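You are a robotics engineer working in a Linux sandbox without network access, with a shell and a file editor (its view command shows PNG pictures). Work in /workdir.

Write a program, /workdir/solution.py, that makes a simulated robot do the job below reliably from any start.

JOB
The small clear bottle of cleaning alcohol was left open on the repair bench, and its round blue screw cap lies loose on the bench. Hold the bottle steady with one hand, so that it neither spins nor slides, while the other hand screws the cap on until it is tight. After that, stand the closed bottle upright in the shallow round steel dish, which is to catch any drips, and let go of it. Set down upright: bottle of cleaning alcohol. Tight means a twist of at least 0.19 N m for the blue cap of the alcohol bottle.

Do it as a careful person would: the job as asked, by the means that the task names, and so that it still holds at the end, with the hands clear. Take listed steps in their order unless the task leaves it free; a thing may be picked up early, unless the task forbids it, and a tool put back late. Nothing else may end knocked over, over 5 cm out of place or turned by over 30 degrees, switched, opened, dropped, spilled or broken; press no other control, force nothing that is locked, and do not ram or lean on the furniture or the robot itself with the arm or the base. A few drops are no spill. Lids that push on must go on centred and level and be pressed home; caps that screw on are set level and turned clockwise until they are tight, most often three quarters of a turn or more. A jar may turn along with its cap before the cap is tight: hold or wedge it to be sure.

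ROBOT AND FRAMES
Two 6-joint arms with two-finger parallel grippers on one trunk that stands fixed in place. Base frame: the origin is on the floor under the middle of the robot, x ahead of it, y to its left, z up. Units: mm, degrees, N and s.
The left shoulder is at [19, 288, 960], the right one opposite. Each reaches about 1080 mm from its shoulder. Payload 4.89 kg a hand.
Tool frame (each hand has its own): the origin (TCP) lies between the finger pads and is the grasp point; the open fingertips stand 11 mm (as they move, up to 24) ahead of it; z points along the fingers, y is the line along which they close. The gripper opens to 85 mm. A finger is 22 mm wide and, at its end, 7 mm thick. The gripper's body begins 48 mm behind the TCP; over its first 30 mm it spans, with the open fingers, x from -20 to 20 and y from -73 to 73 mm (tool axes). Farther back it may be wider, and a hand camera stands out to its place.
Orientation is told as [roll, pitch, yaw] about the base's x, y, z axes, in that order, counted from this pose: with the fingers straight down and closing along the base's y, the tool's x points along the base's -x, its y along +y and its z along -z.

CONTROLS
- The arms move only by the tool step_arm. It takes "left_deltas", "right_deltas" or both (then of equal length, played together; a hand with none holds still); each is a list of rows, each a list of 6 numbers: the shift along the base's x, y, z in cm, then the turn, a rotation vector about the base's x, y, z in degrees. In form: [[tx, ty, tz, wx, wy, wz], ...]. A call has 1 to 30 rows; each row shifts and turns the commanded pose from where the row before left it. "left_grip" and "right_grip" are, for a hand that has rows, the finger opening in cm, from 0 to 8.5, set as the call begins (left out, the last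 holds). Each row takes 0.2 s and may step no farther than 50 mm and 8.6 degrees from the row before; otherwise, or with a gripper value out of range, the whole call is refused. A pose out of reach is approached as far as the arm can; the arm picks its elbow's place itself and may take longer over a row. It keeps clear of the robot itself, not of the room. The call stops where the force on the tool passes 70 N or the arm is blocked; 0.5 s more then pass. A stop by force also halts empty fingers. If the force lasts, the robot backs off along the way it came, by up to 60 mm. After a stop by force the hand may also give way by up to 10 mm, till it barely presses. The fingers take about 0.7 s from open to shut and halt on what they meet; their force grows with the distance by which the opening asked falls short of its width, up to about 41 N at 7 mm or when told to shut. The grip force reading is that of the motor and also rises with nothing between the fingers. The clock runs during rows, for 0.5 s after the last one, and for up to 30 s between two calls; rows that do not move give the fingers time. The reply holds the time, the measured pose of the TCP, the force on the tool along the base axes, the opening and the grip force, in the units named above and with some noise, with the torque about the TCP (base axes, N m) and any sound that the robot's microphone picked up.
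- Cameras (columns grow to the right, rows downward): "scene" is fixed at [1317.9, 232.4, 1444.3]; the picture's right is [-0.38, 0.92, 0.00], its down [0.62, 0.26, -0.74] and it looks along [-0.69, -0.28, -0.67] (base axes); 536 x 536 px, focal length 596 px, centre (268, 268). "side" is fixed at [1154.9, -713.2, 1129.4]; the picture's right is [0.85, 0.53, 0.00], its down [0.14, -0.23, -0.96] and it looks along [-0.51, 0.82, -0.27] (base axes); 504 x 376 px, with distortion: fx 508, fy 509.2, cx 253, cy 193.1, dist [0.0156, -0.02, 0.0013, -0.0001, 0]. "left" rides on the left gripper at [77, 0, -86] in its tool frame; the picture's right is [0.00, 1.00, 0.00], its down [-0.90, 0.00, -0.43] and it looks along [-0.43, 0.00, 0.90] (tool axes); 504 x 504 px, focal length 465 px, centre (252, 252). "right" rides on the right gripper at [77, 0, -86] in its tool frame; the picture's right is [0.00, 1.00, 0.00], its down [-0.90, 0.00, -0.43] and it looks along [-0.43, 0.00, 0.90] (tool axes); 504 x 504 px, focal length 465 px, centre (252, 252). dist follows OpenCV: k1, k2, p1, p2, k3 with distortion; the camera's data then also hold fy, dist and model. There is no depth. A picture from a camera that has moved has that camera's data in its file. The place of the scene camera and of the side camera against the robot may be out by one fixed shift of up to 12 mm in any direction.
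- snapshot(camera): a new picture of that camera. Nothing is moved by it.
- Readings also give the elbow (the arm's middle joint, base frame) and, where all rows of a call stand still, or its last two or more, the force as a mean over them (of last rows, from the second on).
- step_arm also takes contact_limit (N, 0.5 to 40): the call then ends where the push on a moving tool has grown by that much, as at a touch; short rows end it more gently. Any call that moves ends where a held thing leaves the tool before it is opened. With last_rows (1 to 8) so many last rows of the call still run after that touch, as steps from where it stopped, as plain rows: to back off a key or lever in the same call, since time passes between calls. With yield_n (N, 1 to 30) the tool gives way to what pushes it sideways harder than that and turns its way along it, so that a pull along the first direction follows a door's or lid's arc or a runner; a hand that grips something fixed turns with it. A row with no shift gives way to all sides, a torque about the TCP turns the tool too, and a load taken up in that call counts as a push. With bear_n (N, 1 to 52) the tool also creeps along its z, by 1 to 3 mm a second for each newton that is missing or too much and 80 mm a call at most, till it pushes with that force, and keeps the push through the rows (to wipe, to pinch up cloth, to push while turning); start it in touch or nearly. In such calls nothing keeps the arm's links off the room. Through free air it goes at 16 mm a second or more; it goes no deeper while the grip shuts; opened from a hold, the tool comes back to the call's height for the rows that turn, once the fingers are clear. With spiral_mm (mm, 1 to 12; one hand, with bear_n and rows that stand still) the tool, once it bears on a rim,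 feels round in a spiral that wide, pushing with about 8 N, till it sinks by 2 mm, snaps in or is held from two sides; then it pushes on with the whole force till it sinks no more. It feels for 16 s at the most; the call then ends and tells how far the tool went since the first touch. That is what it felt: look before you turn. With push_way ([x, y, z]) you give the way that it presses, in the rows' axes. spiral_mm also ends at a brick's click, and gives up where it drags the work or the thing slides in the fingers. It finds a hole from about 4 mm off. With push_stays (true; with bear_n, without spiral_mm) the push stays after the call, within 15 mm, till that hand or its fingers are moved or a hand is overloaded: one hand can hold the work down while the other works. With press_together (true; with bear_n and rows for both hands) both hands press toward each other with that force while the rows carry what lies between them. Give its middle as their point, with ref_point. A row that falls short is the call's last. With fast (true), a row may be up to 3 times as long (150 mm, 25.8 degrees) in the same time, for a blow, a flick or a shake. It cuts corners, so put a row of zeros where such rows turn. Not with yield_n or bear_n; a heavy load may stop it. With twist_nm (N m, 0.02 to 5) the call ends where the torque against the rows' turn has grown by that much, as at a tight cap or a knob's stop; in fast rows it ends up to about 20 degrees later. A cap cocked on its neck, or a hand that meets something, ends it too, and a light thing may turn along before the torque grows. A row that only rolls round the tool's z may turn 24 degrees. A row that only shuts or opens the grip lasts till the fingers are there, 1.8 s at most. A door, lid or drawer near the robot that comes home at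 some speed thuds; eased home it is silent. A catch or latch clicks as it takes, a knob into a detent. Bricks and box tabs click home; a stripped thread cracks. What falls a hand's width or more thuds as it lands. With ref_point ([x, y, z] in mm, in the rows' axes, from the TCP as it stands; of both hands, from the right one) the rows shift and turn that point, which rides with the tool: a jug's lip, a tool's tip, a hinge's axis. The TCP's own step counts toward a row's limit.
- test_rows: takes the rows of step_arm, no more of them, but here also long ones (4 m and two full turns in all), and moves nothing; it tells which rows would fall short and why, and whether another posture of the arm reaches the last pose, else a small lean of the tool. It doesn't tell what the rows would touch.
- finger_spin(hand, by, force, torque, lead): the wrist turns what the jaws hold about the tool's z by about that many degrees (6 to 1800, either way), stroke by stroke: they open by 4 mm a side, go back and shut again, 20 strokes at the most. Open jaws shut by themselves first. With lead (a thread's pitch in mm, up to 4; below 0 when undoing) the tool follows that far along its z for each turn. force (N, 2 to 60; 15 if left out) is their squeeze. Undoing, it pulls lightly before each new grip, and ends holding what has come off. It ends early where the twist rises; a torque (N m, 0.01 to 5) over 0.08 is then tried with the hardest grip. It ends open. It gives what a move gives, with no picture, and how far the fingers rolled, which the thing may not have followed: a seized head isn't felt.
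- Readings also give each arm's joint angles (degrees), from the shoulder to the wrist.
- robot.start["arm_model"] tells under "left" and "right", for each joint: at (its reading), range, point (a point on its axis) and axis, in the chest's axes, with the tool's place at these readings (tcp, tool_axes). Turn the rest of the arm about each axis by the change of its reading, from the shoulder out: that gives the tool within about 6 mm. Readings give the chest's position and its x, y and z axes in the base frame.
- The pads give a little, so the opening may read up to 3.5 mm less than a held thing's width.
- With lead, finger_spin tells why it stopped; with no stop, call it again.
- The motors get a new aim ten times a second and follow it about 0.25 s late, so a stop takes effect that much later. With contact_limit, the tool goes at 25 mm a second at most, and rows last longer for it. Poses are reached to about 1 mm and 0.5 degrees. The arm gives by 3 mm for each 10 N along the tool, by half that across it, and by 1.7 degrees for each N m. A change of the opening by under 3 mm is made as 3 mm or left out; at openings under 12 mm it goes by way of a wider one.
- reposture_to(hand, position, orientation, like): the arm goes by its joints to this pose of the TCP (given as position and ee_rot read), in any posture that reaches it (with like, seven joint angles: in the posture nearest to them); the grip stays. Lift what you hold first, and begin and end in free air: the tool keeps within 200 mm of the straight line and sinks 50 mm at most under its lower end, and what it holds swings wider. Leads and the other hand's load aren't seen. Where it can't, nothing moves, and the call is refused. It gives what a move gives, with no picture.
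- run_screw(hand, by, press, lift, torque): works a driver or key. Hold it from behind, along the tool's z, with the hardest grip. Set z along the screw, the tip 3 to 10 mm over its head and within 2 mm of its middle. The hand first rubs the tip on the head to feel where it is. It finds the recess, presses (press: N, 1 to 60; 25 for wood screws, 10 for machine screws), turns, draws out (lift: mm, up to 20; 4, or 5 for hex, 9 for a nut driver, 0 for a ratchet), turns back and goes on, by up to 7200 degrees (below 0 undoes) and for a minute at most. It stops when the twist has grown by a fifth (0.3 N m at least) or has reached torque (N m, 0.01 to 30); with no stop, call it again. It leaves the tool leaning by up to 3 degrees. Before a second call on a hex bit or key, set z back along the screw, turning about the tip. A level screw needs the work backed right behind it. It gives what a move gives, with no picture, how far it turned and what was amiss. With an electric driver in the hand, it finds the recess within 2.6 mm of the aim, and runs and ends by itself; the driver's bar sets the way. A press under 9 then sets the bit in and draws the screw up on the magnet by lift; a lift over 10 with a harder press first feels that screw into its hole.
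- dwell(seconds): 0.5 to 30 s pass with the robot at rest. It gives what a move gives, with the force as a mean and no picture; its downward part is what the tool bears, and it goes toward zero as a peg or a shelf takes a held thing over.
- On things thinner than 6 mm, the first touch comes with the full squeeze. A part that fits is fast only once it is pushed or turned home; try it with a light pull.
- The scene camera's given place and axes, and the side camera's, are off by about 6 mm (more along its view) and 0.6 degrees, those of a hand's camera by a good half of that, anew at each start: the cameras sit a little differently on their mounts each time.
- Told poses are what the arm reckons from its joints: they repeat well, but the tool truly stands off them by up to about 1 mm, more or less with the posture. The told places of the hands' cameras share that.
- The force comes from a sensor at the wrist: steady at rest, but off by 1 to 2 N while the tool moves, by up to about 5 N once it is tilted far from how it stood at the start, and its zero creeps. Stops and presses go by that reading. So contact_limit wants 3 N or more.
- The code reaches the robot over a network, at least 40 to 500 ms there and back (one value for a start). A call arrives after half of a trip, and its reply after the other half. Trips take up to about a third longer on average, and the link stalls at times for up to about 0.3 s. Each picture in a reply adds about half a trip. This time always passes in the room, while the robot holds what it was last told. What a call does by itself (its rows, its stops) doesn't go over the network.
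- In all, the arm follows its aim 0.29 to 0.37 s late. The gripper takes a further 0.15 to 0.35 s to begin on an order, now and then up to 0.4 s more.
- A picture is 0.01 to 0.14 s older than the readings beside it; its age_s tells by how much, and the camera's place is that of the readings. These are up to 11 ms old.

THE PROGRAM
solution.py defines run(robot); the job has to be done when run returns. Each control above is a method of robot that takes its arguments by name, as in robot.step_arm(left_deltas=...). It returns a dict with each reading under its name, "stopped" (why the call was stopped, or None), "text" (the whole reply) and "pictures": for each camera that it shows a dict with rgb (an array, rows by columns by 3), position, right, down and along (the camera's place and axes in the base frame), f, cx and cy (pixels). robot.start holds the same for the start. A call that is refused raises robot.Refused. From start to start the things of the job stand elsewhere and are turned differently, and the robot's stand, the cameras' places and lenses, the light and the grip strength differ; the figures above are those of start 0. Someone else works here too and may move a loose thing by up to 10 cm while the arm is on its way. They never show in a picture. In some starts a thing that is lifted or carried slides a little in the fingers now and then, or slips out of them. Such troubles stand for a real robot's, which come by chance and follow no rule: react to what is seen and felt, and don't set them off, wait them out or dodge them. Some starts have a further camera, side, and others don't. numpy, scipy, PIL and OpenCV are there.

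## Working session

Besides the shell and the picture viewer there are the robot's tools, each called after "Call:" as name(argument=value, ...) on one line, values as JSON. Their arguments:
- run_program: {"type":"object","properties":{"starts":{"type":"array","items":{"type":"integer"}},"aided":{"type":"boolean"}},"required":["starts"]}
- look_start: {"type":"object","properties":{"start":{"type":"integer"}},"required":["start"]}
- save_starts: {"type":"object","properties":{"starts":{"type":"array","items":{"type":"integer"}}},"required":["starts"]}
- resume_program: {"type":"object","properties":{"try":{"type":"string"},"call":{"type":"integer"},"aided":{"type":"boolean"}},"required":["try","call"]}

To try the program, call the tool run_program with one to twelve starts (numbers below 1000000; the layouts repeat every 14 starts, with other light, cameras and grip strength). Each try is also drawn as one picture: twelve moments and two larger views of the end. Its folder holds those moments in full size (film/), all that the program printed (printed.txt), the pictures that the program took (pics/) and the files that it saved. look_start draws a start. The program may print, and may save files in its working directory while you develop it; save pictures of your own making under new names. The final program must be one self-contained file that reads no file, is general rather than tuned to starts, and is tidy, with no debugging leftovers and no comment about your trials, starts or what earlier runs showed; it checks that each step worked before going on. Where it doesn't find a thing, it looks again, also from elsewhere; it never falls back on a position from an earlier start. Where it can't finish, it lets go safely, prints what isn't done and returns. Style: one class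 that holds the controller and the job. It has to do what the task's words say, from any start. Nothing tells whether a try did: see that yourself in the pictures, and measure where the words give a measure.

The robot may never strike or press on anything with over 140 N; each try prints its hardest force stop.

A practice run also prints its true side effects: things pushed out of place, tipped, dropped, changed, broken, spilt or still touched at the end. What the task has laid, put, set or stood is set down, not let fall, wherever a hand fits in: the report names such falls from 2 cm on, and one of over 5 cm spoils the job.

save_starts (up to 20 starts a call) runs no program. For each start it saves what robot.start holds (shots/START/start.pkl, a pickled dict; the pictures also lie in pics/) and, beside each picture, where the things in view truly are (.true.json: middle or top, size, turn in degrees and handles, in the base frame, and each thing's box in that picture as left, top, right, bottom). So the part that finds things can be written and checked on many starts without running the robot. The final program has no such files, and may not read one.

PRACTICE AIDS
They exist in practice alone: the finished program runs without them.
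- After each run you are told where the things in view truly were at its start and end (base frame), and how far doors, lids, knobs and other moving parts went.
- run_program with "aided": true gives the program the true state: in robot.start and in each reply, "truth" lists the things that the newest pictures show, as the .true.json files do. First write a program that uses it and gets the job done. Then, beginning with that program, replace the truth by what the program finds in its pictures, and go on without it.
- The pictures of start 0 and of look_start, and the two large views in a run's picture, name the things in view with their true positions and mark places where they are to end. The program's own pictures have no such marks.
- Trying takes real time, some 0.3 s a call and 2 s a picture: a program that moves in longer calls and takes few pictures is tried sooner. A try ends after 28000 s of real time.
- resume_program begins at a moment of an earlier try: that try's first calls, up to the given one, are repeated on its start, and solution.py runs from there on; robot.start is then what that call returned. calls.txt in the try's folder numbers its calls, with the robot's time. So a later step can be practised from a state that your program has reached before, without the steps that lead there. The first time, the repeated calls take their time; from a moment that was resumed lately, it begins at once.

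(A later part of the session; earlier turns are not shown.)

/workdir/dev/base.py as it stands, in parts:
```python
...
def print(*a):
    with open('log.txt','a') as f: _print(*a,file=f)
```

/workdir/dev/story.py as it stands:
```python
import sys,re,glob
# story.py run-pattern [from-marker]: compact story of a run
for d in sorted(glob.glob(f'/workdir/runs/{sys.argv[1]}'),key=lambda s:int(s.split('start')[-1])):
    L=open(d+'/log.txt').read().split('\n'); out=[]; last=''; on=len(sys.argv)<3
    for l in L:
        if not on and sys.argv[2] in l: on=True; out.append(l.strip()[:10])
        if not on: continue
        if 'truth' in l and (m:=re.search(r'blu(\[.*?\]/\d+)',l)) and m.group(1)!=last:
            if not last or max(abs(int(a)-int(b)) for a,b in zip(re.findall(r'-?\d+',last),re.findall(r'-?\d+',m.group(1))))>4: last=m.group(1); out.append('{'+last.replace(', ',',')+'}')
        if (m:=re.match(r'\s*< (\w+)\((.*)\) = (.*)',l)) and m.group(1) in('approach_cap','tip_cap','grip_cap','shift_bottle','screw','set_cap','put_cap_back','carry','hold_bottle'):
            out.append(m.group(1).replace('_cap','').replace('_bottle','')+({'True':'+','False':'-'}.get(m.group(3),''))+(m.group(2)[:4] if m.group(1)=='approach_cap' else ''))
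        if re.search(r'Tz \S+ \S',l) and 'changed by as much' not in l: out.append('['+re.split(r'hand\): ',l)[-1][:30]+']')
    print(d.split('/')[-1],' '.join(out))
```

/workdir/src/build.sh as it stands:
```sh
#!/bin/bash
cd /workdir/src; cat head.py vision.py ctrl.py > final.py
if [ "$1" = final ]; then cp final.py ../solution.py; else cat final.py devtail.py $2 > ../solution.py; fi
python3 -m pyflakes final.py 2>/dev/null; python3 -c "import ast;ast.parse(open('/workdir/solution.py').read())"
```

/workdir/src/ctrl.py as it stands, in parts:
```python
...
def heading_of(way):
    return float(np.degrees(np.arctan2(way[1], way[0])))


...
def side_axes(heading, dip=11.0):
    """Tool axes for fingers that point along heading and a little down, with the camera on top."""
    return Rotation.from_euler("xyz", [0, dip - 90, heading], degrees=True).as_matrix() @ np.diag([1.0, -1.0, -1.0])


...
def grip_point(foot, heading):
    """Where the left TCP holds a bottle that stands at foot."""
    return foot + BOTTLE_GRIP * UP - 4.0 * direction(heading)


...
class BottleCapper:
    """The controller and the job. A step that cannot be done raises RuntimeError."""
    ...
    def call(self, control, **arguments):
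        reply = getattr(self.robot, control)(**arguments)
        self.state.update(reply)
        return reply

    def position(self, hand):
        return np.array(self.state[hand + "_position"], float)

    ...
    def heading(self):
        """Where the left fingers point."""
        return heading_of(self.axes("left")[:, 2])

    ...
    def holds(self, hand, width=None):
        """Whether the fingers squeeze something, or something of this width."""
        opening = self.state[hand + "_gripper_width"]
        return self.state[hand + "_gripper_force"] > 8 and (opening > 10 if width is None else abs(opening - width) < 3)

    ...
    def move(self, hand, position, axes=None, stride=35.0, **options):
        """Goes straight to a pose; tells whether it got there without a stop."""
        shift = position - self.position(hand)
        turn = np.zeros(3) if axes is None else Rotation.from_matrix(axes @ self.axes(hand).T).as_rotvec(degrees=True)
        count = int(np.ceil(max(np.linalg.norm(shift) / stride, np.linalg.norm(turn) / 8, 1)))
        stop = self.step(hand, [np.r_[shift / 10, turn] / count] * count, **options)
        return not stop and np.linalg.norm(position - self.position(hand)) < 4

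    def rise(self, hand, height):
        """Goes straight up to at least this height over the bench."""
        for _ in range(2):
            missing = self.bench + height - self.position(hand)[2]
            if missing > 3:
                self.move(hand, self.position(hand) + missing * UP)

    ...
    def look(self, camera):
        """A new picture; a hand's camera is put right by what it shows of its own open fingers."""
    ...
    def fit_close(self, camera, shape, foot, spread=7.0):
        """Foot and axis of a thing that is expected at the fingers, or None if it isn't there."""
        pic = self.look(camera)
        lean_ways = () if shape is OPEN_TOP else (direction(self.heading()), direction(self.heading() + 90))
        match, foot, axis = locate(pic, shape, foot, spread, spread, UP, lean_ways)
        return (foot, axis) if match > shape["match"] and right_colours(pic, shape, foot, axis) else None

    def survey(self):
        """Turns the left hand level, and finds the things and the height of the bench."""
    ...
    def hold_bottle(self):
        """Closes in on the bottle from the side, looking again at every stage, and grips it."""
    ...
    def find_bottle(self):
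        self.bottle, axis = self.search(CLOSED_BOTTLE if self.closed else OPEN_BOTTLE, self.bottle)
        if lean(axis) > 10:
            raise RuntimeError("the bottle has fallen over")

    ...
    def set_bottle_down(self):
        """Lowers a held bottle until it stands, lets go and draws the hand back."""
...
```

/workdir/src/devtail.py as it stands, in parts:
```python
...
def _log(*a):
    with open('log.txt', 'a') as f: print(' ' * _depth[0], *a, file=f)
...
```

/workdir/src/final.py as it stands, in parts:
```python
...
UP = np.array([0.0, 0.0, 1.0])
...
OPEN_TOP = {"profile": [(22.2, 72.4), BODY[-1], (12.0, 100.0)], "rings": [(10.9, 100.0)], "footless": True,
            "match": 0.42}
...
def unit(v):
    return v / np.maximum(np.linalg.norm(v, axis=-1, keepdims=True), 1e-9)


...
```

```bash
cd /workdir/src; cat > inj7.py <<'E'


# ---- dev: first rearrange bottle and dish into a new layout (truth), then do the job from the start pose ----
def run(robot):
    norm = np.linalg.norm
    j = BottleCapper(robot); j.survey(); j.hold_bottle()
    T = {}
    for t in list(robot.start['truth']) + list(j._truth.values()): T[t['name'][:3]] = np.array(t['centre'][:2], float)
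    c, w = T['blu'], T.get('whi', T['blu'])
    w = [np.array(t['centre'][:2]) for t in robot.start['truth'] if 'wipe' in t['name']][0]
    rng = np.random.default_rng(int(robot.start['right_position'][0] * 10 + robot.start['pictures']['scene']['position'][0] * 10) + 7)
    def disc(r):
        a = rng.uniform(0, 6.283); return r * np.sqrt(rng.uniform()) * np.array([np.cos(a), np.sin(a)])
    L = []
    while len(L) < 25:
        b = c + [70, 105] + disc(125); d = c + [270, 115] + disc(125)
        if norm(b - d) < 100 or norm(b - c) < 55 or b[0] < w[0] + 20 or max(b[1], d[1] + 30) > c[1] + 200: continue
        if (b[0] > c[0] + 45 and b[1] < c[1] + 20) or d[1] < c[1] + 45 or d[0] > w[0] + 420: continue
        if norm(d - [60, 420]) > 1035: continue
        L.append((b, d))
    kind = int(rng.integers(6))
    key = [lambda b, d: norm(b - d), lambda b, d: norm(b - c), lambda b, d: -b[0], lambda b, d: -b[1] - b[0] * 0.5,
           lambda b, d: d[0] - b[0], lambda b, d: b[0] + b[1] * 0.3][kind]
    b, d = min(L, key=lambda p: key(*p))
    def go(p, z, stride=15):
        h = heading_of(np.r_[p, 0] - j.arm_base['left'])
        j.move('left', grip_point(np.r_[p, j.bench + z], h), side_axes(h), stride=stride)
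    for attempt in range(4):
        j.move('left', j.position('left') + 32 * UP, stride=8)
        if j.held_foot is not None and j.holds('left', 47) and j.fit_close('left', OPEN_TOP, j.position('left') - grip_point(np.zeros(3), j.heading())): break
        j.set_bottle_down(); j.find_bottle(); j.rise('left', 154); j.hold_bottle()
    go(T['ste'], 32); go(T['ste'], 7, 8); go(d + 18 * unit(d - T['ste']), 7, 8); go(d, 7, 8); go(d, 32, 8); go(b, 32)
    j.set_bottle_down(); j.rise('left', 260)
    for h in ('right', 'left'):
        j.call('reposture_to', hand=h, position=[float(v) for v in robot.start[h + '_position']], orientation=[float(v) for v in robot.start[h + '_ee_rot']], like=[float(v) for v in robot.start[h + '_joint angles']])
    j.look('scene')
    now = {k[:3]: (t['centre'][:2], t['tilt']) for k, t in j._truth.items() if k[:3] in ('bot', 'ste', 'blu')}
    print('layout', kind, now); _log('DROP layout', kind, now)
    k = BottleCapper(robot); k.state = dict(j.state); k._n = j._n
    k.run()
E
./build.sh dev inj7.py
```

```text
(no output)
```

Call:
run_program(starts=[0,1,2,3,4,5,6,7,8,9,10,11], aided=true)

```text
start 0: the program ran to its end; ended at 195 s after 130 calls; force stops 0; side effects: none; picture: runs/020_start0/film.png
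truly, at the start (base frame, mm): bottle of cleaning alcohol middle [828.0, -79.0, 810.0], turned 68.0 degrees; steel screw dish middle [992.0, 13.0, 772.0], turned 59.0 degrees; white cotton wipe middle [644.0, -243.0, 760.0], its own corners [[608.0, -204.0, 760.0], [609.0, -275.0, 760.0], [679.0, -282.0, 760.0], [678.0, -211.0, 760.0]], 100% lying open; blue cap of the alcohol bottle middle [760.0, -130.0, 766.0], turned -90.0 degrees
truly, at the end (base frame, mm): bottle of cleaning alcohol middle [1007.0, 37.0, 814.0], turned 86.0 degrees; steel screw dish middle [1007.0, 38.0, 772.0], turned 61.0 degrees; blue cap of the alcohol bottle middle [1007.0, 37.0, 860.0], turned 32.0 degrees; white diffuser plate middle [1025.0, 305.0, 761.0], turned 0.0 degrees; brown power board middle [900.0, -230.0, 773.0], turned -82.0 degrees; small drawer marked RESISTORS middle [1188.0, -78.0, 967.0], slid to 0.0 (shut 0.0, open 110.0); small drawer marked FEET middle [1188.0, -190.0, 967.0], slid to 0.0 (shut 0.0, open 110.0); small drawer marked FUSES middle [1188.0, -78.0, 911.0], slid to 0.0 (shut 0.0, open 110.0); small drawer marked LENSES middle [1188.0, -190.0, 911.0], slid to 0.0 (shut 0.0, open 110.0); glass rinsing cup middle [1070.0, -230.0, 785.0], turned -90.0 degrees; brown capacitor middle [1172.0, -78.0, 853.0], turned 0.0 degrees; small drawer marked CAPS 400V middle [1188.0, -78.0, 855.0], slid to 0.0 (shut 0.0, open 110.0); small drawer marked SCREWS middle [1188.0, -78.0, 799.0], slid to 0.0 (shut 0.0, open 110.0); small drawer marked SALVAGE middle [1188.0, -302.0, 967.0], slid to 0.0 (shut 0.0, open 110.0); small drawer marked SPACERS middle [1188.0, -190.0, 855.0], slid to 0.0 (shut 0.0, open 110.0); small drawer marked CELLS middle [1188.0, -302.0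, 911.0], slid to 0.0 (shut 0.0, open 110.0)
truly, parts that move: small drawer marked SCREWS slides from 0 (shut) to 110 (open) mm: 0 at the start, 0 to 0 on the way, 0 at the end; small drawer marked CAPS 400V slides from 0 (shut) to 110 (open) mm: 0 at the start, 0 to 0 on the way, 0 at the end; small drawer marked RESISTORS slides from 0 (shut) to 110 (open) mm: 0 at the start, 0 to 0 on the way, 0 at the end; small drawer marked CLIPS slides from 0 (shut) to 110 (open) mm: 0 at the start, 0 to 0 on the way, 0 at the end; small drawer marked SPACERS slides from 0 (shut) to 110 (open) mm: 0 at the start, 0 to 0 on the way, 0 at the end; small drawer marked LENSES slides from 0 (shut) to 110 (open) mm: 0 at the start, 0 to 0 on the way, 0 at the end; small drawer marked FEET slides from 0 (shut) to 110 (open) mm: 0 at the start, 0 to 0 on the way, 0 at the end; small drawer marked CAPS 35V slides from 0 (shut) to 110 (open) mm: 0 at the start, 0 to 0 on the way, 0 at the end
layout 2 {'bot': ([877.0, -18.0], 0), 'ste': ([1007.0, 38.0], 0), 'blu': ([760.0, -130.0], 0)}
Done: the cap is tight and the bottle stands in the dish.

start 1: the program ran to its end; ended at 206 s after 114 calls; force stops 0; side effects: none; picture: runs/020_start1/film.png
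truly, at the start (base frame, mm): bottle of cleaning alcohol middle [723.0, -55.0, 810.0], turned 10.0 degrees; steel screw dish middle [957.0, -70.0, 772.0], turned 68.0 degrees; white cotton wipe middle [644.0, -243.0, 760.0], its own corners [[608.0, -204.0, 760.0], [609.0, -275.0, 760.0], [680.0, -282.0, 760.0], [678.0, -211.0, 760.0]], 100% lying open; blue cap of the alcohol bottle middle [670.0, -162.0, 766.0], turned -90.0 degrees; brown power board middle [810.0, -262.0, 773.0], turned -82.0 degrees
truly, at the end (base frame, mm): bottle of cleaning alcohol middle [937.0, -105.0, 814.0], turned 16.0 degrees; steel screw dish middle [935.0, -106.0, 772.0], turned 64.0 degrees; blue cap of the alcohol bottle middle [937.0, -105.0, 860.0], turned 48.0 degrees; brown power board middle [810.0, -262.0, 773.0], turned -82.0 degrees; glass rinsing cup middle [980.0, -262.0, 785.0], turned -90.0 degrees; white cotton wipe middle [644.0, -243.0, 760.0], its own corners [[608.0, -204.0, 760.0], [609.0, -275.0, 760.0], [680.0, -282.0, 760.0], [678.0, -211.0, 760.0]], 100% lying open; white diffuser plate middle [935.0, 273.0, 761.0], turned 0.0 degrees; small drawer marked CAPS 400V middle [1188.0, -78.0, 855.0], slid to 0.0 (shut 0.0, open 110.0); small drawer marked SALVAGE middle [1188.0, -302.0, 967.0], slid to 0.0 (shut 0.0, open 110.0); small drawer marked SCREWS middle [1188.0, -78.0, 799.0], slid to 0.0 (shut 0.0, open 110.0); small drawer marked FUSES middle [1188.0, -78.0, 911.0], slid to 0.0 (shut 0.0, open 110.0); small drawer marked CELLS middle [1188.0, -302.0, 911.0], slid to 0.0 (shut 0.0, open 110.0); small drawer marked LENSES middle [1188.0, -190.0, 911.0], slid to 0.0 (shut 0.0, open 110.0); small drawer marked SPACERS middle [1188.0, -190.0, 855.0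], slid to 0.0 (shut 0.0, open 110.0); small drawer marked CLIPS middle [1188.0, -190.0, 799.0], slid to 0.0 (shut 0.0, open 110.0); small drawer marked DUDS middle [1188.0, -302.0, 855.0], slid to 0.0 (shut 0.0, open 110.0)
truly, parts that move: small drawer marked CAPS 400V slides from 0 (shut) to 110 (open) mm: 0 at the start, 0 to 0 on the way, 0 at the end; small drawer marked SCREWS slides from 0 (shut) to 110 (open) mm: 0 at the start, 0 to 0 on the way, 0 at the end; small drawer marked SPACERS slides from 0 (shut) to 110 (open) mm: 0 at the start, 0 to 0 on the way, 0 at the end; small drawer marked CLIPS slides from 0 (shut) to 110 (open) mm: 0 at the start, 0 to 0 on the way, 0 at the end; small drawer marked DUDS slides from 0 (shut) to 110 (open) mm: 0 at the start, 0 to 0 on the way, 0 at the end; small drawer marked CAPS 35V slides from 0 (shut) to 110 (open) mm: 0 at the start, 0 to 0 on the way, 0 at the end; small drawer marked CELLS slides from 0 (shut) to 110 (open) mm: 0 at the start, 0 to 0 on the way, 0 at the end; small drawer marked SALVAGE slides from 0 (shut) to 110 (open) mm: 0 at the start, 0 to 0 on the way, 0 at the end
layout 1 {'bot': ([695.0, -100.0], 0), 'ste': ([935.0, -106.0], 0), 'blu': ([670.0, -162.0], 0)}
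Done: the cap is tight and the bottle stands in the dish.

start 2: the program ran to its end; ended at 240 s after 136 calls; force stops 0; side effects: screw dish was pushed out of place; picture: runs/020_start2/film.png
truly, at the start (base frame, mm): bottle of cleaning alcohol middle [920.0, -41.0, 810.0], turned 40.0 degrees; steel screw dish middle [1020.0, 83.0, 772.0], turned -23.0 degrees; white cotton wipe middle [644.0, -193.0, 760.0], its own corners [[608.0, -154.0, 760.0], [609.0, -225.0, 760.0], [679.0, -232.0, 760.0], [678.0, -161.0, 760.0]], 100% lying open; blue cap of the alcohol bottle middle [756.0, -80.0, 766.0], turned -90.0 degrees; brown power board middle [896.0, -180.0, 773.0], turned -82.0 degrees; white diffuser plate middle [1021.0, 355.0, 761.0], turned 0.0 degrees
truly, at the end (base frame, mm): bottle of cleaning alcohol middle [974.0, 47.0, 814.0], turned 91.0 degrees; steel screw dish middle [971.0, 45.0, 772.0], turned -26.0 degrees; blue cap of the alcohol bottle middle [974.0, 47.0, 860.0], turned 48.0 degrees; brown power board middle [896.0, -180.0, 773.0], turned -82.0 degrees; white diffuser plate middle [1021.0, 355.0, 761.0], turned 0.0 degrees; brown capacitor middle [1164.0, 0.0, 853.0], turned 0.0 degrees; glass rinsing cup middle [1066.0, -180.0, 785.0], turned -90.0 degrees; brown capacitor middle [1172.0, -28.0, 853.0], turned 0.0 degrees; small drawer marked LENSES middle [1188.0, -140.0, 911.0], slid to 0.0 (shut 0.0, open 110.0); small drawer marked CAPS 400V middle [1188.0, -28.0, 855.0], slid to 0.0 (shut 0.0, open 110.0); small drawer marked SCREWS middle [1188.0, -28.0, 799.0], slid to 0.0 (shut 0.0, open 110.0); small drawer marked FUSES middle [1188.0, -28.0, 911.0], slid to 0.0 (shut 0.0, open 110.0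); white cotton wipe middle [644.0, -193.0, 760.0], its own corners [[608.0, -154.0, 760.0], [609.0, -225.0, 760.0], [679.0, -232.0, 760.0], [678.0, -161.0, 760.0]], 100% lying open; small drawer marked SPACERS middle [1188.0, -140.0, 855.0], slid to 0.0 (shut 0.0, open 110.0); small parts cabinet middle [1195.0, -140.0, 884.0], turned -90.0 degrees; small drawer marked CLIPS middle [1188.0, -140.0, 799.0], slid to 0.0 (shut 0.0, open 110.0)
truly, parts that move: small drawer marked FUSES slides from 0 (shut) to 110 (open) mm: 0 at the start, 0 to 0 on the way, 0 at the end; small drawer marked CAPS 400V slides from 0 (shut) to 110 (open) mm: 0 at the start, 0 to 0 on the way, 0 at the end; small drawer marked SCREWS slides from 0 (shut) to 110 (open) mm: 0 at the start, 0 to 0 on the way, 0 at the end; small drawer marked LENSES slides from 0 (shut) to 110 (open) mm: 0 at the start, 0 to 0 on the way, 0 at the end; small drawer marked SPACERS slides from 0 (shut) to 110 (open) mm: 0 at the start, 0 to 0 on the way, 0 at the end; small drawer marked RESISTORS slides from 0 (shut) to 110 (open) mm: 0 at the start, 0 to 0 on the way, 0 at the end; small drawer marked CLIPS slides from 0 (shut) to 110 (open) mm: 0 at the start, 0 to 0 on the way, 0 at the end; small drawer marked CAPS 35V slides from 0 (shut) to 110 (open) mm: 0 at the start, 0 to 0 on the way, 0 at the end
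layout 5 {'bot': ([705.0, 50.0], 0), 'ste': ([971.0, 45.0], 0), 'blu': ([756.0, -80.0], 0)}
Done: the cap is tight and the bottle stands in the dish.

start 3: the program ran to its end; ended at 567 s after 270 calls; force stops 0; side effects: none; picture: runs/020_start3/film.png
truly, at the start (base frame, mm): bottle of cleaning alcohol middle [737.0, 147.0, 810.0], turned -65.0 degrees; steel screw dish middle [940.0, 76.0, 772.0], turned -22.0 degrees; blue cap of the alcohol bottle middle [670.0, -42.0, 766.0], turned -90.0 degrees; white cotton wipe middle [644.0, -193.0, 760.0], its own corners [[608.0, -154.0, 760.0], [609.0, -225.0, 760.0], [679.0, -232.0, 760.0], [678.0, -161.0, 760.0]], 100% lying open; white diffuser plate middle [935.0, 393.0, 761.0], turned 0.0 degrees; brown power board middle [810.0, -142.0, 773.0], turned -82.0 degrees
truly, at the end (base frame, mm): bottle of cleaning alcohol middle [683.0, 16.0, 810.0], turned -77.0 degrees; steel screw dish middle [906.0, 106.0, 772.0], turned -20.0 degrees; blue cap of the alcohol bottle middle [670.0, -42.0, 766.0], turned -90.0 degrees; white cotton wipe middle [644.0, -193.0, 760.0], its own corners [[608.0, -154.0, 760.0], [609.0, -225.0, 760.0], [679.0, -232.0, 760.0], [678.0, -161.0, 760.0]], 100% lying open; brown power board middle [810.0, -142.0, 773.0], turned -82.0 degrees; glass rinsing cup middle [980.0, -142.0, 785.0], turned -90.0 degrees
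truly, parts that move: top drawer of the chest slides from 0 (shut) to 380 (open) mm: 0 at the start, 0 to 0 on the way, 0 at the end; small drawer marked CAPS 400V slides from 0 (shut) to 110 (open) mm: 0 at the start, 0 to 0 on the way, 0 at the end; small drawer marked SCREWS slides from 0 (shut) to 110 (open) mm: 0 at the start, 0 to 0 on the way, 0 at the end; small drawer marked SPACERS slides from 0 (shut) to 110 (open) mm: 0 at the start, 0 to 0 on the way, 0 at the end; small drawer marked CLIPS slides from 0 (shut) to 110 (open) mm: 0 at the start, 0 to 0 on the way, 0 at the end; small drawer marked DUDS slides from 0 (shut) to 110 (open) mm: 0 at the start, 0 to 0 on the way, 0 at the end; small drawer marked CAPS 35V slides from 0 (shut) to 110 (open) mm: 0 at the start, 0 to 0 on the way, 0 at the end
layout 1 {'bot': ([683.0, 16.0], 0), 'ste': ([906.0, 106.0], 0), 'blu': ([670.0, -42.0], 0)}
Not done: the bottle is neither closed nor in the dish (the cap did not go on tight).

start 4: the program ran to its end; ended at 171 s after 113 calls; force stops 0; side effects: screw dish was pushed out of place; picture: runs/020_start4/film.png
truly, at the start (base frame, mm): bottle of cleaning alcohol middle [676.0, 75.0, 810.0], turned 59.0 degrees; steel screw dish middle [974.0, 104.0, 772.0], turned 68.0 degrees; white cotton wipe middle [594.0, -143.0, 760.0], its own corners [[558.0, -104.0, 760.0], [559.0, -175.0, 760.0], [629.0, -182.0, 760.0], [628.0, -111.0, 760.0]], 100% lying open; brown power board middle [728.0, -130.0, 773.0], turned -82.0 degrees; blue cap of the alcohol bottle middle [588.0, -30.0, 766.0], turned -90.0 degrees; white diffuser plate middle [853.0, 405.0, 761.0], turned 0.0 degrees; glass rinsing cup middle [898.0, -130.0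, 785.0], turned -90.0 degrees
truly, at the end (base frame, mm): bottle of cleaning alcohol middle [922.0, 53.0, 814.0], turned 65.0 degrees; steel screw dish middle [919.0, 52.0, 772.0], turned 66.0 degrees; blue cap of the alcohol bottle middle [922.0, 53.0, 860.0], turned 13.0 degrees; glass rinsing cup middle [898.0, -130.0, 785.0], turned -90.0 degrees; brown power board middle [728.0, -130.0, 773.0], turned -82.0 degrees; white diffuser plate middle [853.0, 405.0, 761.0], turned 0.0 degrees; brown capacitor middle [1114.0, 50.0, 853.0], turned 0.0 degrees; small drawer marked FEET middle [1138.0, -90.0, 967.0], slid to 0.0 (shut 0.0, open 110.0); brown capacitor middle [1122.0, 22.0, 853.0], turned 0.0 degrees; white cotton wipe middle [594.0, -143.0, 760.0], its own corners [[558.0, -104.0, 760.0], [559.0, -175.0, 760.0], [629.0, -182.0, 760.0], [628.0, -111.0, 760.0]], 100% lying open; small drawer marked CAPS 400V middle [1138.0, 22.0, 855.0], slid to 0.0 (shut 0.0, open 110.0); small drawer marked LENSES middle [1138.0, -90.0, 911.0], slid to 0.0 (shut 0.0, open 110.0); small drawer marked SCREWS middle [1138.0, 22.0, 799.0], slid to 0.0 (shut 0.0, open 110.0); small drawer marked FUSES middle [1138.0, 22.0, 911.0], slid to 0.0 (shut 0.0, open 110.0); small drawer marked RESISTORS middle [1138.0, 22.0, 967.0], slid to 0.0 (shut 0.0, open 110.0); small drawer marked CELLS middle [1138.0, -202.0, 911.0], slid to 0.0 (shut 0.0, open 110.0)
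truly, parts that move: small drawer marked CAPS 400V slides from 0 (shut) to 110 (open) mm: 0 at the start, 0 to 0 on the way, 0 at the end; small drawer marked SCREWS slides from 0 (shut) to 110 (open) mm: 0 at the start, 0 to 0 on the way, 0 at the end; small drawer marked FUSES slides from 0 (shut) to 110 (open) mm: 0 at the start, 0 to 0 on the way, 0 at the end; small drawer marked RESISTORS slides from 0 (shut) to 110 (open) mm: 0 at the start, 0 to 0 on the way, 0 at the end; small drawer marked SPACERS slides from 0 (shut) to 110 (open) mm: 0 at the start, 0 to 0 on the way, 0 at the end; small drawer marked CLIPS slides from 0 (shut) to 110 (open) mm: 0 at the start, 0 to 0 on the way, 0 at the end; small drawer marked LENSES slides from 0 (shut) to 110 (open) mm: 0 at the start, 0 to 0 on the way, 0 at the end; small drawer marked FEET slides from 0 (shut) to 110 (open) mm: 0 at the start, 0 to 0 on the way, 0 at the end
layout 2 {'bot': ([768.0, 56.0], 0), 'ste': ([919.0, 52.0], 0), 'blu': ([588.0, -30.0], 0)}
Done: the cap is tight and the bottle stands in the dish.

start 5: the program ran to its end; ended at 241 s after 138 calls; force stops 0; side effects: screw dish was pushed out of place; picture: runs/020_start5/film.png
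truly, at the start (base frame, mm): bottle of cleaning alcohol middle [688.0, 134.0, 810.0], turned -85.0 degrees; steel screw dish middle [875.0, 107.0, 772.0], turned 17.0 degrees; white cotton wipe middle [644.0, -143.0, 760.0], its own corners [[608.0, -104.0, 760.0], [609.0, -175.0, 760.0], [679.0, -182.0, 760.0], [678.0, -111.0, 760.0]], 100% lying open; blue cap of the alcohol bottle middle [670.0, 2.0, 766.0], turned -90.0 degrees; brown power board middle [810.0, -98.0, 773.0], turned -82.0 degrees; white diffuser plate middle [935.0, 437.0, 761.0], turned 0.0 degrees
truly, at the end (base frame, mm): bottle of cleaning alcohol middle [1014.0, 77.0, 814.0], turned -80.0 degrees; steel screw dish middle [1014.0, 78.0, 772.0], turned 17.0 degrees; blue cap of the alcohol bottle middle [1014.0, 77.0, 860.0], turned 34.0 degrees; glass rinsing cup middle [980.0, -98.0, 785.0], turned -90.0 degrees; brown power board middle [810.0, -98.0, 773.0], turned -82.0 degrees; brown capacitor middle [1164.0, 50.0, 853.0], turned 0.0 degrees; brown capacitor middle [1172.0, 22.0, 853.0], turned 0.0 degrees; small drawer marked CAPS 400V middle [1188.0, 22.0, 855.0], slid to 0.0 (shut 0.0, open 110.0); small drawer marked SCREWS middle [1188.0, 22.0, 799.0], slid to 0.0 (shut 0.0, open 110.0); small drawer marked FUSES middle [1188.0, 22.0, 911.0], slid to 0.0 (shut 0.0, open 110.0); white diffuser plate middle [935.0, 437.0, 761.0], turned 0.0 degrees; small drawer marked LENSES middle [1188.0, -90.0, 911.0], slid to 0.0 (shut 0.0, open 110.0); small drawer marked RESISTORS middle [1188.0, 22.0, 967.0], slid to 0.0 (shut 0.0, open 110.0); small drawer marked SPACERS middle [1188.0, -90.0, 855.0], slid to 0.0 (shut 0.0, open 110.0); small drawer marked CLIPS middle [1188.0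, -90.0, 799.0], slid to 0.0 (shut 0.0, open 110.0); white cotton wipe middle [644.0, -143.0, 760.0], its own corners [[608.0, -104.0, 760.0], [609.0, -175.0, 760.0], [679.0, -182.0, 760.0], [678.0, -111.0, 760.0]], 100% lying open
truly, parts that move: small drawer marked CAPS 400V slides from 0 (shut) to 110 (open) mm: 0 at the start, 0 to 0 on the way, 0 at the end; small drawer marked SCREWS slides from 0 (shut) to 110 (open) mm: 0 at the start, 0 to 0 on the way, 0 at the end; small drawer marked SPACERS slides from 0 (shut) to 110 (open) mm: 0 at the start, 0 to 0 on the way, 0 at the end; small drawer marked CLIPS slides from 0 (shut) to 110 (open) mm: 0 at the start, 0 to 0 on the way, 0 at the end; small drawer marked DUDS slides from 0 (shut) to 110 (open) mm: 0 at the start, 0 to 0 on the way, 0 at the end; small drawer marked CAPS 35V slides from 0 (shut) to 110 (open) mm: 0 at the start, 0 to 0 on the way, 0 at the end; top drawer of the chest slides from 0 (shut) to 380 (open) mm: 0 at the start, 0 to 0 on the way, 0 at the end; small drawer marked LENSES slides from 0 (shut) to 110 (open) mm: 0 at the start, 0 to 0 on the way, 0 at the end
layout 3 {'bot': ([797.0, 177.0], 0), 'ste': ([1014.0, 78.0], 0), 'blu': ([670.0, 2.0], 0)}
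Done: the cap is tight and the bottle stands in the dish.

start 6: the program ran to its end; ended at 161 s after 111 calls; force stops 0; side effects: screw dish was pushed out of place; picture: runs/020_start6/film.png
truly, at the start (base frame, mm): bottle of cleaning alcohol middle [716.0, 16.0, 810.0], turned -157.0 degrees; steel screw dish middle [930.0, 19.0, 772.0], turned 72.0 degrees; white cotton wipe middle [644.0, -193.0, 760.0], its own corners [[608.0, -154.0, 760.0], [609.0, -225.0, 760.0], [680.0, -232.0, 760.0], [678.0, -161.0, 760.0]], 100% lying open; blue cap of the alcohol bottle middle [638.0, -80.0, 766.0], turned -90.0 degrees; brown power board middle [778.0, -180.0, 773.0], turned -82.0 degrees
truly, at the end (base frame, mm): bottle of cleaning alcohol middle [864.0, 43.0, 814.0], turned -152.0 degrees; steel screw dish middle [862.0, 40.0, 772.0], turned 71.0 degrees; blue cap of the alcohol bottle middle [864.0, 43.0, 860.0], turned -65.0 degrees; brown power board middle [778.0, -180.0, 773.0], turned -82.0 degrees; white cotton wipe middle [644.0, -193.0, 760.0], its own corners [[608.0, -154.0, 760.0], [609.0, -225.0, 760.0], [680.0, -232.0, 760.0], [678.0, -161.0, 760.0]], 100% lying open; white diffuser plate middle [903.0, 355.0, 761.0], turned 0.0 degrees; glass rinsing cup middle [948.0, -180.0, 785.0], turned -90.0 degrees
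truly, parts that move: small drawer marked CAPS 400V slides from 0 (shut) to 110 (open) mm: 0 at the start, 0 to 0 on the way, 0 at the end; small drawer marked SCREWS slides from 0 (shut) to 110 (open) mm: 0 at the start, 0 to 0 on the way, 0 at the end; small drawer marked SPACERS slides from 0 (shut) to 110 (open) mm: 0 at the start, 0 to 0 on the way, 0 at the end; small drawer marked CLIPS slides from 0 (shut) to 110 (open) mm: 0 at the start, 0 to 0 on the way, 0 at the end; small drawer marked DUDS slides from 0 (shut) to 110 (open) mm: 0 at the start, 0 to 0 on the way, 0 at the end; small drawer marked CAPS 35V slides from 0 (shut) to 110 (open) mm: 0 at the start, 0 to 0 on the way, 0 at the end
layout 4 {'bot': ([797.0, -37.0], 0), 'ste': ([862.0, 40.0], 0), 'blu': ([638.0, -80.0], 0)}
Done: the cap is tight and the bottle stands in the dish.

start 7: the program ran to its end; ended at 175 s after 115 calls; force stops 0; side effects: screw dish was pushed out of place; picture: runs/020_start7/film.png
truly, at the start (base frame, mm): bottle of cleaning alcohol middle [740.0, 139.0, 810.0], turned 120.0 degrees; steel screw dish middle [979.0, 94.0, 772.0], turned 69.0 degrees; white cotton wipe middle [644.0, -143.0, 760.0], its own corners [[608.0, -104.0, 760.0], [609.0, -175.0, 760.0], [679.0, -182.0, 760.0], [678.0, -111.0, 760.0]], 100% lying open; brown power board middle [810.0, -61.0, 773.0], turned -82.0 degrees; blue cap of the alcohol bottle middle [670.0, 39.0, 766.0], turned -90.0 degrees; glass rinsing cup middle [980.0, -61.0, 785.0], turned -90.0 degrees
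truly, at the end (base frame, mm): bottle of cleaning alcohol middle [852.0, 145.0, 814.0], turned 136.0 degrees; steel screw dish middle [855.0, 147.0, 772.0], turned 70.0 degrees; blue cap of the alcohol bottle middle [852.0, 145.0, 860.0], turned 85.0 degrees; brown power board middle [810.0, -61.0, 773.0], turned -82.0 degrees; white cotton wipe middle [644.0, -143.0, 760.0], its own corners [[608.0, -104.0, 760.0], [609.0, -175.0, 760.0], [679.0, -182.0, 760.0], [678.0, -111.0, 760.0]], 100% lying open; glass rinsing cup middle [980.0, -61.0, 785.0], turned -90.0 degrees; white diffuser plate middle [935.0, 474.0, 761.0], turned 0.0 degrees
truly, parts that move: small drawer marked CAPS 400V slides from 0 (shut) to 110 (open) mm: 0 at the start, 0 to 0 on the way, 0 at the end; small drawer marked SCREWS slides from 0 (shut) to 110 (open) mm: 0 at the start, 0 to 0 on the way, 0 at the end; small drawer marked FUSES slides from 0 (shut) to 110 (open) mm: 0 at the start, 0 to 0 on the way, 0 at the end; small drawer marked RESISTORS slides from 0 (shut) to 110 (open) mm: 0 at the start, 0 to 0 on the way, 0 at the end; small drawer marked SPACERS slides from 0 (shut) to 110 (open) mm: 0 at the start, 0 to 0 on the way, 0 at the end; small drawer marked CLIPS slides from 0 (shut) to 110 (open) mm: 0 at the start, 0 to 0 on the way, 0 at the end; small drawer marked LENSES slides from 0 (shut) to 110 (open) mm: 0 at the start, 0 to 0 on the way, 0 at the end; small drawer marked FEET slides from 0 (shut) to 110 (open) mm: 0 at the start, 0 to 0 on the way, 0 at the end
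layout 0 {'bot': ([734.0, 105.0], 0), 'ste': ([855.0, 147.0], 0), 'blu': ([670.0, 39.0], 0)}
Done: the cap is tight and the bottle stands in the dish.

start 8: the program ran to its end; ended at 266 s after 194 calls; force stops 0; side effects: screw dish was pushed out of place; picture: runs/020_start8/film.png
truly, at the start (base frame, mm): bottle of cleaning alcohol middle [718.0, 94.0, 810.0], turned -72.0 degrees; steel screw dish middle [836.0, 53.0, 772.0], turned 79.0 degrees; white cotton wipe middle [644.0, -243.0, 760.0], its own corners [[608.0, -204.0, 760.0], [609.0, -275.0, 760.0], [679.0, -282.0, 760.0], [678.0, -211.0, 760.0]], 100% lying open; blue cap of the alcohol bottle middle [670.0, -75.0, 766.0], turned -90.0 degrees; brown power board middle [810.0, -175.0, 773.0], turned -82.0 degrees
truly, at the end (base frame, mm): bottle of cleaning alcohol middle [836.0, -8.0, 814.0], turned -71.0 degrees; steel screw dish middle [832.0, -4.0, 772.0], turned 79.0 degrees; blue cap of the alcohol bottle middle [836.0, -8.0, 860.0], turned -45.0 degrees; brown power board middle [810.0, -175.0, 773.0], turned -82.0 degrees; white cotton wipe middle [644.0, -243.0, 760.0], its own corners [[608.0, -204.0, 760.0], [609.0, -275.0, 760.0], [679.0, -282.0, 760.0], [678.0, -211.0, 760.0]], 100% lying open; glass rinsing cup middle [980.0, -175.0, 785.0], turned -90.0 degrees; white diffuser plate middle [935.0, 360.0, 761.0], turned 0.0 degrees
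truly, parts that move: top drawer of the chest slides from 0 (shut) to 380 (open) mm: 0 at the start, 0 to 0 on the way, 0 at the end; small drawer marked CAPS 400V slides from 0 (shut) to 110 (open) mm: 0 at the start, 0 to 0 on the way, 0 at the end; small drawer marked SCREWS slides from 0 (shut) to 110 (open) mm: 0 at the start, 0 to 0 on the way, 0 at the end; small drawer marked SPACERS slides from 0 (shut) to 110 (open) mm: 0 at the start, 0 to 0 on the way, 0 at the end; small drawer marked CLIPS slides from 0 (shut) to 110 (open) mm: 0 at the start, 0 to 0 on the way, 0 at the end
layout 4 {'bot': ([777.0, 116.0], 0), 'ste': ([832.0, -4.0], 0), 'blu': ([670.0, -75.0], 0)}
Done: the cap is tight and the bottle stands in the dish.

start 9: the program ran to its end; ended at 355 s after 222 calls; force stops 0; side effects: screw dish was pushed out of place; picture: runs/020_start9/film.png
truly, at the start (base frame, mm): bottle of cleaning alcohol middle [786.0, 71.0, 810.0], turned -22.0 degrees; steel screw dish middle [1026.0, 181.0, 772.0], turned -97.0 degrees; white cotton wipe middle [694.0, -143.0, 760.0], its own corners [[658.0, -104.0, 760.0], [659.0, -175.0, 760.0], [729.0, -182.0, 760.0], [728.0, -111.0, 760.0]], 100% lying open; blue cap of the alcohol bottle middle [720.0, 29.0, 766.0], turned -90.0 degrees; brown power board middle [860.0, -71.0, 773.0], turned -82.0 degrees
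truly, at the end (base frame, mm): bottle of cleaning alcohol middle [935.0, 190.0, 814.0], turned 87.0 degrees; steel screw dish middle [934.0, 191.0, 772.0], turned -91.0 degrees; blue cap of the alcohol bottle middle [935.0, 190.0, 860.0], turned 80.0 degrees; brown power board middle [860.0, -71.0, 773.0], turned -82.0 degrees; white diffuser plate middle [985.0, 464.0, 761.0], turned 0.0 degrees; glass rinsing cup middle [1030.0, -71.0, 785.0], turned -90.0 degrees; white cotton wipe middle [694.0, -143.0, 760.0], its own corners [[658.0, -104.0, 760.0], [659.0, -175.0, 760.0], [729.0, -182.0, 760.0], [728.0, -111.0, 760.0]], 100% lying open
truly, parts that move: small drawer marked CAPS 400V slides from 0 (shut) to 110 (open) mm: 0 at the start, 0 to 0 on the way, 0 at the end; small drawer marked SCREWS slides from 0 (shut) to 110 (open) mm: 0 at the start, 0 to 0 on the way, 0 at the end; small drawer marked SPACERS slides from 0 (shut) to 110 (open) mm: 0 at the start, 0 to 0 on the way, 0 at the end; small drawer marked CLIPS slides from 0 (shut) to 110 (open) mm: 0 at the start, 0 to 0 on the way, 0 at the end; small drawer marked DUDS slides from 0 (shut) to 110 (open) mm: 0 at the start, 0 to 0 on the way, 0 at the end; small drawer marked CAPS 35V slides from 0 (shut) to 110 (open) mm: 0 at the start, 0 to 0 on the way, 0 at the end; small drawer marked FUSES slides from 0 (shut) to 110 (open) mm: 0 at the start, 0 to 0 on the way, 0 at the end
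layout 4 {'bot': ([851.0, 81.0], 0), 'ste': ([934.0, 191.0], 0), 'blu': ([720.0, 29.0], 0)}
Done: the cap is tight and the bottle stands in the dish.

start 10: the program ran to its end; ended at 213 s after 116 calls; force stops 0; side effects: screw dish was pushed out of place; picture: runs/020_start10/film.png
truly, at the start (base frame, mm): bottle of cleaning alcohol middle [785.0, 50.0, 810.0], turned -160.0 degrees; steel screw dish middle [918.0, -51.0, 772.0], turned 32.0 degrees; white cotton wipe middle [644.0, -243.0, 760.0], its own corners [[608.0, -204.0, 760.0], [609.0, -275.0, 760.0], [679.0, -282.0, 760.0], [678.0, -211.0, 760.0]], 100% lying open; blue cap of the alcohol bottle middle [712.0, -130.0, 766.0], turned -90.0 degrees; brown power board middle [852.0, -230.0, 773.0], turned -82.0 degrees; white diffuser plate middle [977.0, 305.0, 761.0], turned 0.0 degrees
truly, at the end (base frame, mm): bottle of cleaning alcohol middle [974.0, -34.0, 814.0], turned -155.0 degrees; steel screw dish middle [976.0, -37.0, 772.0], turned 31.0 degrees; blue cap of the alcohol bottle middle [974.0, -34.0, 860.0], turned -2.0 degrees; brown power board middle [852.0, -230.0, 773.0], turned -82.0 degrees; glass rinsing cup middle [1022.0, -230.0, 785.0], turned -90.0 degrees; white diffuser plate middle [977.0, 305.0, 761.0], turned 0.0 degrees; brown capacitor middle [1164.0, -50.0, 853.0], turned 0.0 degrees; small drawer marked FEET middle [1188.0, -190.0, 967.0], slid to 0.0 (shut 0.0, open 110.0); brown capacitor middle [1172.0, -78.0, 853.0], turned 0.0 degrees; small drawer marked CAPS 400V middle [1188.0, -78.0, 855.0], slid to 0.0 (shut 0.0, open 110.0); small drawer marked LENSES middle [1188.0, -190.0, 911.0], slid to 0.0 (shut 0.0, open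 110.0); small drawer marked SCREWS middle [1188.0, -78.0, 799.0], slid to 0.0 (shut 0.0, open 110.0); small drawer marked SALVAGE middle [1188.0, -302.0, 967.0], slid to 0.0 (shut 0.0, open 110.0); small drawer marked RESISTORS middle [1188.0, -78.0, 967.0], slid to 0.0 (shut 0.0, open 110.0); small drawer marked FUSES middle [1188.0, -78.0, 911.0], slid to 0.0 (shut 0.0, open 110.0); white cotton wipe middle [644.0, -243.0, 760.0], its own corners [[608.0, -204.0, 760.0], [609.0, -275.0, 760.0], [679.0, -282.0, 760.0], [678.0, -211.0, 760.0]], 100% lying open
truly, parts that move: small drawer marked SCREWS slides from 0 (shut) to 110 (open) mm: 0 at the start, 0 to 0 on the way, 0 at the end; small drawer marked CAPS 400V slides from 0 (shut) to 110 (open) mm: 0 at the start, 0 to 0 on the way, 0 at the end; small drawer marked FUSES slides from 0 (shut) to 110 (open) mm: 0 at the start, 0 to 0 on the way, 0 at the end; small drawer marked RESISTORS slides from 0 (shut) to 110 (open) mm: 0 at the start, 0 to 0 on the way, 0 at the end; small drawer marked SPACERS slides from 0 (shut) to 110 (open) mm: 0 at the start, 0 to 0 on the way, 0 at the end; small drawer marked CLIPS slides from 0 (shut) to 110 (open) mm: 0 at the start, 0 to 0 on the way, 0 at the end; small drawer marked LENSES slides from 0 (shut) to 110 (open) mm: 0 at the start, 0 to 0 on the way, 0 at the end; small drawer marked FEET slides from 0 (shut) to 110 (open) mm: 0 at the start, 0 to 0 on the way, 0 at the end
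layout 1 {'bot': ([670.0, -71.0], 0), 'ste': ([976.0, -37.0], 0), 'blu': ([712.0, -130.0], 0)}
Done: the cap is tight and the bottle stands in the dish.

start 11: the program ran to its end; ended at 225 s after 124 calls; force stops 0; side effects: none; picture: runs/020_start11/film.png
truly, at the start (base frame, mm): bottle of cleaning alcohol middle [835.0, 65.0, 810.0], turned 71.0 degrees; steel screw dish middle [965.0, 25.0, 772.0], turned 88.0 degrees; white cotton wipe middle [694.0, -193.0, 760.0], its own corners [[658.0, -154.0, 760.0], [659.0, -225.0, 760.0], [729.0, -232.0, 760.0], [728.0, -161.0, 760.0]], 100% lying open; blue cap of the alcohol bottle middle [761.0, -80.0, 766.0], turned -90.0 degrees
truly, at the end (base frame, mm): bottle of cleaning alcohol middle [927.0, 19.0, 814.0], turned 75.0 degrees; steel screw dish middle [922.0, 16.0, 772.0], turned 88.0 degrees; blue cap of the alcohol bottle middle [927.0, 19.0, 860.0], turned 70.0 degrees; brown power board middle [901.0, -180.0, 773.0], turned -82.0 degrees; white cotton wipe middle [694.0, -193.0, 760.0], its own corners [[658.0, -154.0, 760.0], [659.0, -225.0, 760.0], [729.0, -232.0, 760.0], [728.0, -161.0, 760.0]], 100% lying open; glass rinsing cup middle [1071.0, -180.0, 785.0], turned -90.0 degrees; white diffuser plate middle [1026.0, 355.0, 761.0], turned 0.0 degrees; small drawer marked LENSES middle [1238.0, -140.0, 911.0], slid to 0.0 (shut 0.0, open 110.0); small drawer marked SALVAGE middle [1238.0, -252.0, 967.0], slid to 0.0 (shut 0.0, open 110.0); small drawer marked CAPS 400V middle [1238.0, -28.0, 855.0], slid to 0.0 (shut 0.0, open 110.0); small drawer marked SCREWS middle [1238.0, -28.0, 799.0], slid to 0.0 (shut 0.0, open 110.0)
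truly, parts that move: small drawer marked SCREWS slides from 0 (shut) to 110 (open) mm: 0 at the start, 0 to 0 on the way, 0 at the end; small drawer marked CAPS 400V slides from 0 (shut) to 110 (open) mm: 0 at the start, 0 to 0 on the way, 0 at the end; small drawer marked SPACERS slides from 0 (shut) to 110 (open) mm: 0 at the start, 0 to 0 on the way, 0 at the end; small drawer marked CLIPS slides from 0 (shut) to 110 (open) mm: 0 at the start, 0 to 0 on the way, 0 at the end; small drawer marked LENSES slides from 0 (shut) to 110 (open) mm: 0 at the start, 0 to 0 on the way, 0 at the end; small drawer marked DUDS slides from 0 (shut) to 110 (open) mm: 0 at the start, 0 to 0 on the way, 0 at the end; small drawer marked CAPS 35V slides from 0 (shut) to 110 (open) mm: 0 at the start, 0 to 0 on the way, 0 at the end; small drawer marked CELLS slides from 0 (shut) to 110 (open) mm: 0 at the start, 0 to 0 on the way, 0 at the end
layout 1 {'bot': ([808.0, -51.0], 0), 'ste': ([922.0, 16.0], 0), 'blu': ([761.0, -80.0], 0)}
Done: the cap is tight and the bottle stands in the dish.
```

```bash
cd /workdir/dev; python3 story.py "020*" DROP | cut -c1-420; sed -n '/DROP/,$p' ../runs/020_start3/log.txt | grep -v truth | sed -n '/> pick_cap/,$p' | head -24 | cut -c1-170
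```

```text
020_start0 DROP layou {[760,-130,766]/0} hold shift approach+130 grip+ {[837,-18,872]/0} set {[838,-18,859]/0} screw+ {[838,-18,891]/0} {[938,-24,891]/0} {[951,-24,890]/0} {[1006,37,891]/0} carry {[1007,37,860]/0}
020_start1 DROP layou {[670,-162,766]/0} hold approach+110 grip+ {[696,-101,873]/1} set {[694,-101,859]/0} screw+ {[694,-100,890]/0} {[790,-130,891]/0} {[872,-156,890]/0} {[936,-105,891]/0} carry {[937,-105,860]/0}
020_start2 DROP layou {[756,-80,766]/0} hold approach+150 grip+ {[705,48,873]/0} set {[705,50,859]/0} screw+ {[702,51,887]/2} [the held thing left the tool; ] {[788,27,856]/0} carry hold {[787,26,891]/0} {[884,-2,891]/0} {[918,-12,891]/0} {[973,47,891]/0} carry {[974,47,860]/0}
020_start3 DROP layou {[670,-42,766]/0} hold approach--80 approach--80 approach--80 approach--80 approach--80 approach--80 approach--80 approach--80 approach--80 approach--80 approach--80 approach--80 approach--80 approach--80 approach--80 approach--80 approach--80 approach--80 approach--80 approach--80 approach--80 approach--80 approach--80 approach--80
020_start4 DROP layou {[588,-30,766]/0} hold approach+150 grip+ {[769,55,871]/0} set {[768,55,859]/0} screw+ {[768,55,891]/0} {[853,2,890]/0} {[866,-6,891]/0} {[922,53,891]/0} carry {[922,53,860]/0}
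020_start5 DROP layou {[670,2,766]/0} hold shift approach+130 grip+ {[736,126,873]/0} set {[736,125,859]/0} screw+ {[735,125,891]/0} {[825,81,891]/0} {[915,37,891]/0} {[960,15,891]/1} {[1013,78,891]/0} carry {[1014,77,860]/0}
020_start6 DROP layou {[638,-80,766]/0} hold approach+50 grip+ {[795,-37,873]/1} set {[797,-37,859]/0} screw+ {[797,-37,890]/0} {[811,-20,891]/0} {[864,43,891]/0} carry {[864,43,860]/0}
020_start7 DROP layou {[670,39,766]/0} hold approach+80 grip+ {[734,106,872]/0} set {[734,105,859]/0} screw+ {[734,106,891]/0} {[801,82,891]/0} {[852,145,891]/1} carry {[852,145,860]/0}
020_start8 DROP layou {[670,-75,766]/0} hold shift approach+160 grip+ [the held thing left the tool; ] {[698,-14,766]/0} approach+160 grip+ {[759,118,871]/0} set {[758,117,859]/0} screw+ {[757,118,891]/0} [the held thing left the tool; ] {[819,88,856]/0} carry hold {[827,86,856]/0} carry hold {[827,87,891]/0} {[848,74,891]/0} {[836,-8,890]/1} carry {[836,-8,860]/0}
020_start9 DROP layou {[720,29,766]/0} hold shift approach+80 grip+ {[772,81,873]/0} set {[772,80,859]/0} screw+ {[772,80,890]/0} {[874,115,857]/6} carry {[868,116,856]/0} hold {[874,114,865]/1} carry {[874,115,856]/0} hold {[877,116,874]/0} carry {[877,116,856]/0} hold {[907,106,858]/14} carry {[885,115,856]/0} hold {[885,115,891]/0} {[934,189,891]/0} carry {[935,190,860]/0}
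020_start10 DROP layou {[712,-130,766]/0} hold approach+-20 grip+ {[669,-73,874]/1} set {[670,-72,859]/0} screw+ {[669,-71,890]/0} {[770,-79,890]/0} {[870,-87,890]/0} {[915,-89,890]/0} {[974,-34,890]/0} carry {[974,-34,860]/0}
020_start11 DROP layou {[761,-80,766]/0} hold shift approach+90 grip+ {[804,-11,871]/1} set {[805,-12,859]/0} screw+ {[804,-11,890]/0} {[868,-39,892]/0} {[926,19,890]/0} carry {[927,19,860]/0}
  > pick_cap t=92.9
   > search t=92.9
    . sight(right, cap, [672.  -40.6 756.9]) = ([672.6 -40.3 769. ], [-0. -0. -1.])  #51  0.89 0.89
   < search(cap, [672.  -40.6 756.9]) = ([672.6 -40.3 769. ], [-0. -0. -1.])
   . plan() = ([682.5  15.  758.9], -33.0)  #51 
     52 t=99.0 r [494.2, -123.7, 1039.9] [0.3, -15.1, 24.9] w 45.2 0.1 F [-0.3, 0.3, -0.2] Tz -0.02 
   > approach_cap t=99.0
      53 t=101.5 r [673.0, -40.2, 973.9] [-0.2, 0.1, 25.0] w 45.2 0.0 F [-0.2, -0.1, -0.4] Tz 0.01 
      54 t=104.0 r [672.7, -40.4, 974.0] [-0.4, -0.1, -80.1] w 45.2 0.1 F [-0.6, 0.0, 0.0] Tz 0.0 
      55 t=105.8 r [672.4, -40.2, 876.1] [0.2, 0.1, -80.0] w 45.2 0.1 F [0.0, 0.1, -0.2] Tz 0.0 
    . sight(right, cap, [672.6 -40.3 756.3]) = ([669.8 -48.6 756.4], [0.  0.4 0.9])  #56  0.60 0.60 0.77 0.77 0.77 0.38 0.65
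      57 t=112.1 r [669.9, -46.7, 806.1] [0.2, 0.1, -80.0] w 45.2 0.0 F [0.2, 0.1, -0.1] Tz 0.02 
    . sight(right, cap, [670.1 -46.  755.8]) = None  #58  0.33 0.18 0.58 0.36 0.45 0.45 0.58
   < approach_cap(-80) = False
     59 t=118.1 r [670.0, -45.8, 974.2] [0.2, 0.1, -80.0] w 45.2 0.1 F [-0.1, 0.0, -0.4] Tz -0.02 
  < pick_cap() = False
  . fit_close(left, cap, [682.5  15.  853.1]) = None  #60  0.34
  . fit_close(left, top, [682.5  15.  758.9]) = ([682.4  15.1 758.9], [0. 0. 1.])  #61  0.74
  > pick_cap t=118.1
   > search t=118.1
    . sight(right, cap, [670.1 -46.  755.8]) = ([671.7 -46.5 755.9], [-0.1  0.2  1. ])  #62  0.80 0.80 0.94 0.94 0.94 0.94 0.90
   < search(cap, [670.1 -46.  755.8]) = ([671.7 -46.5 755.9], [-0.1  0.2  1. ])
   . plan() = ([682.5  15.  758.9], -33.1)  #62 
   > approach_cap t=118.1
```

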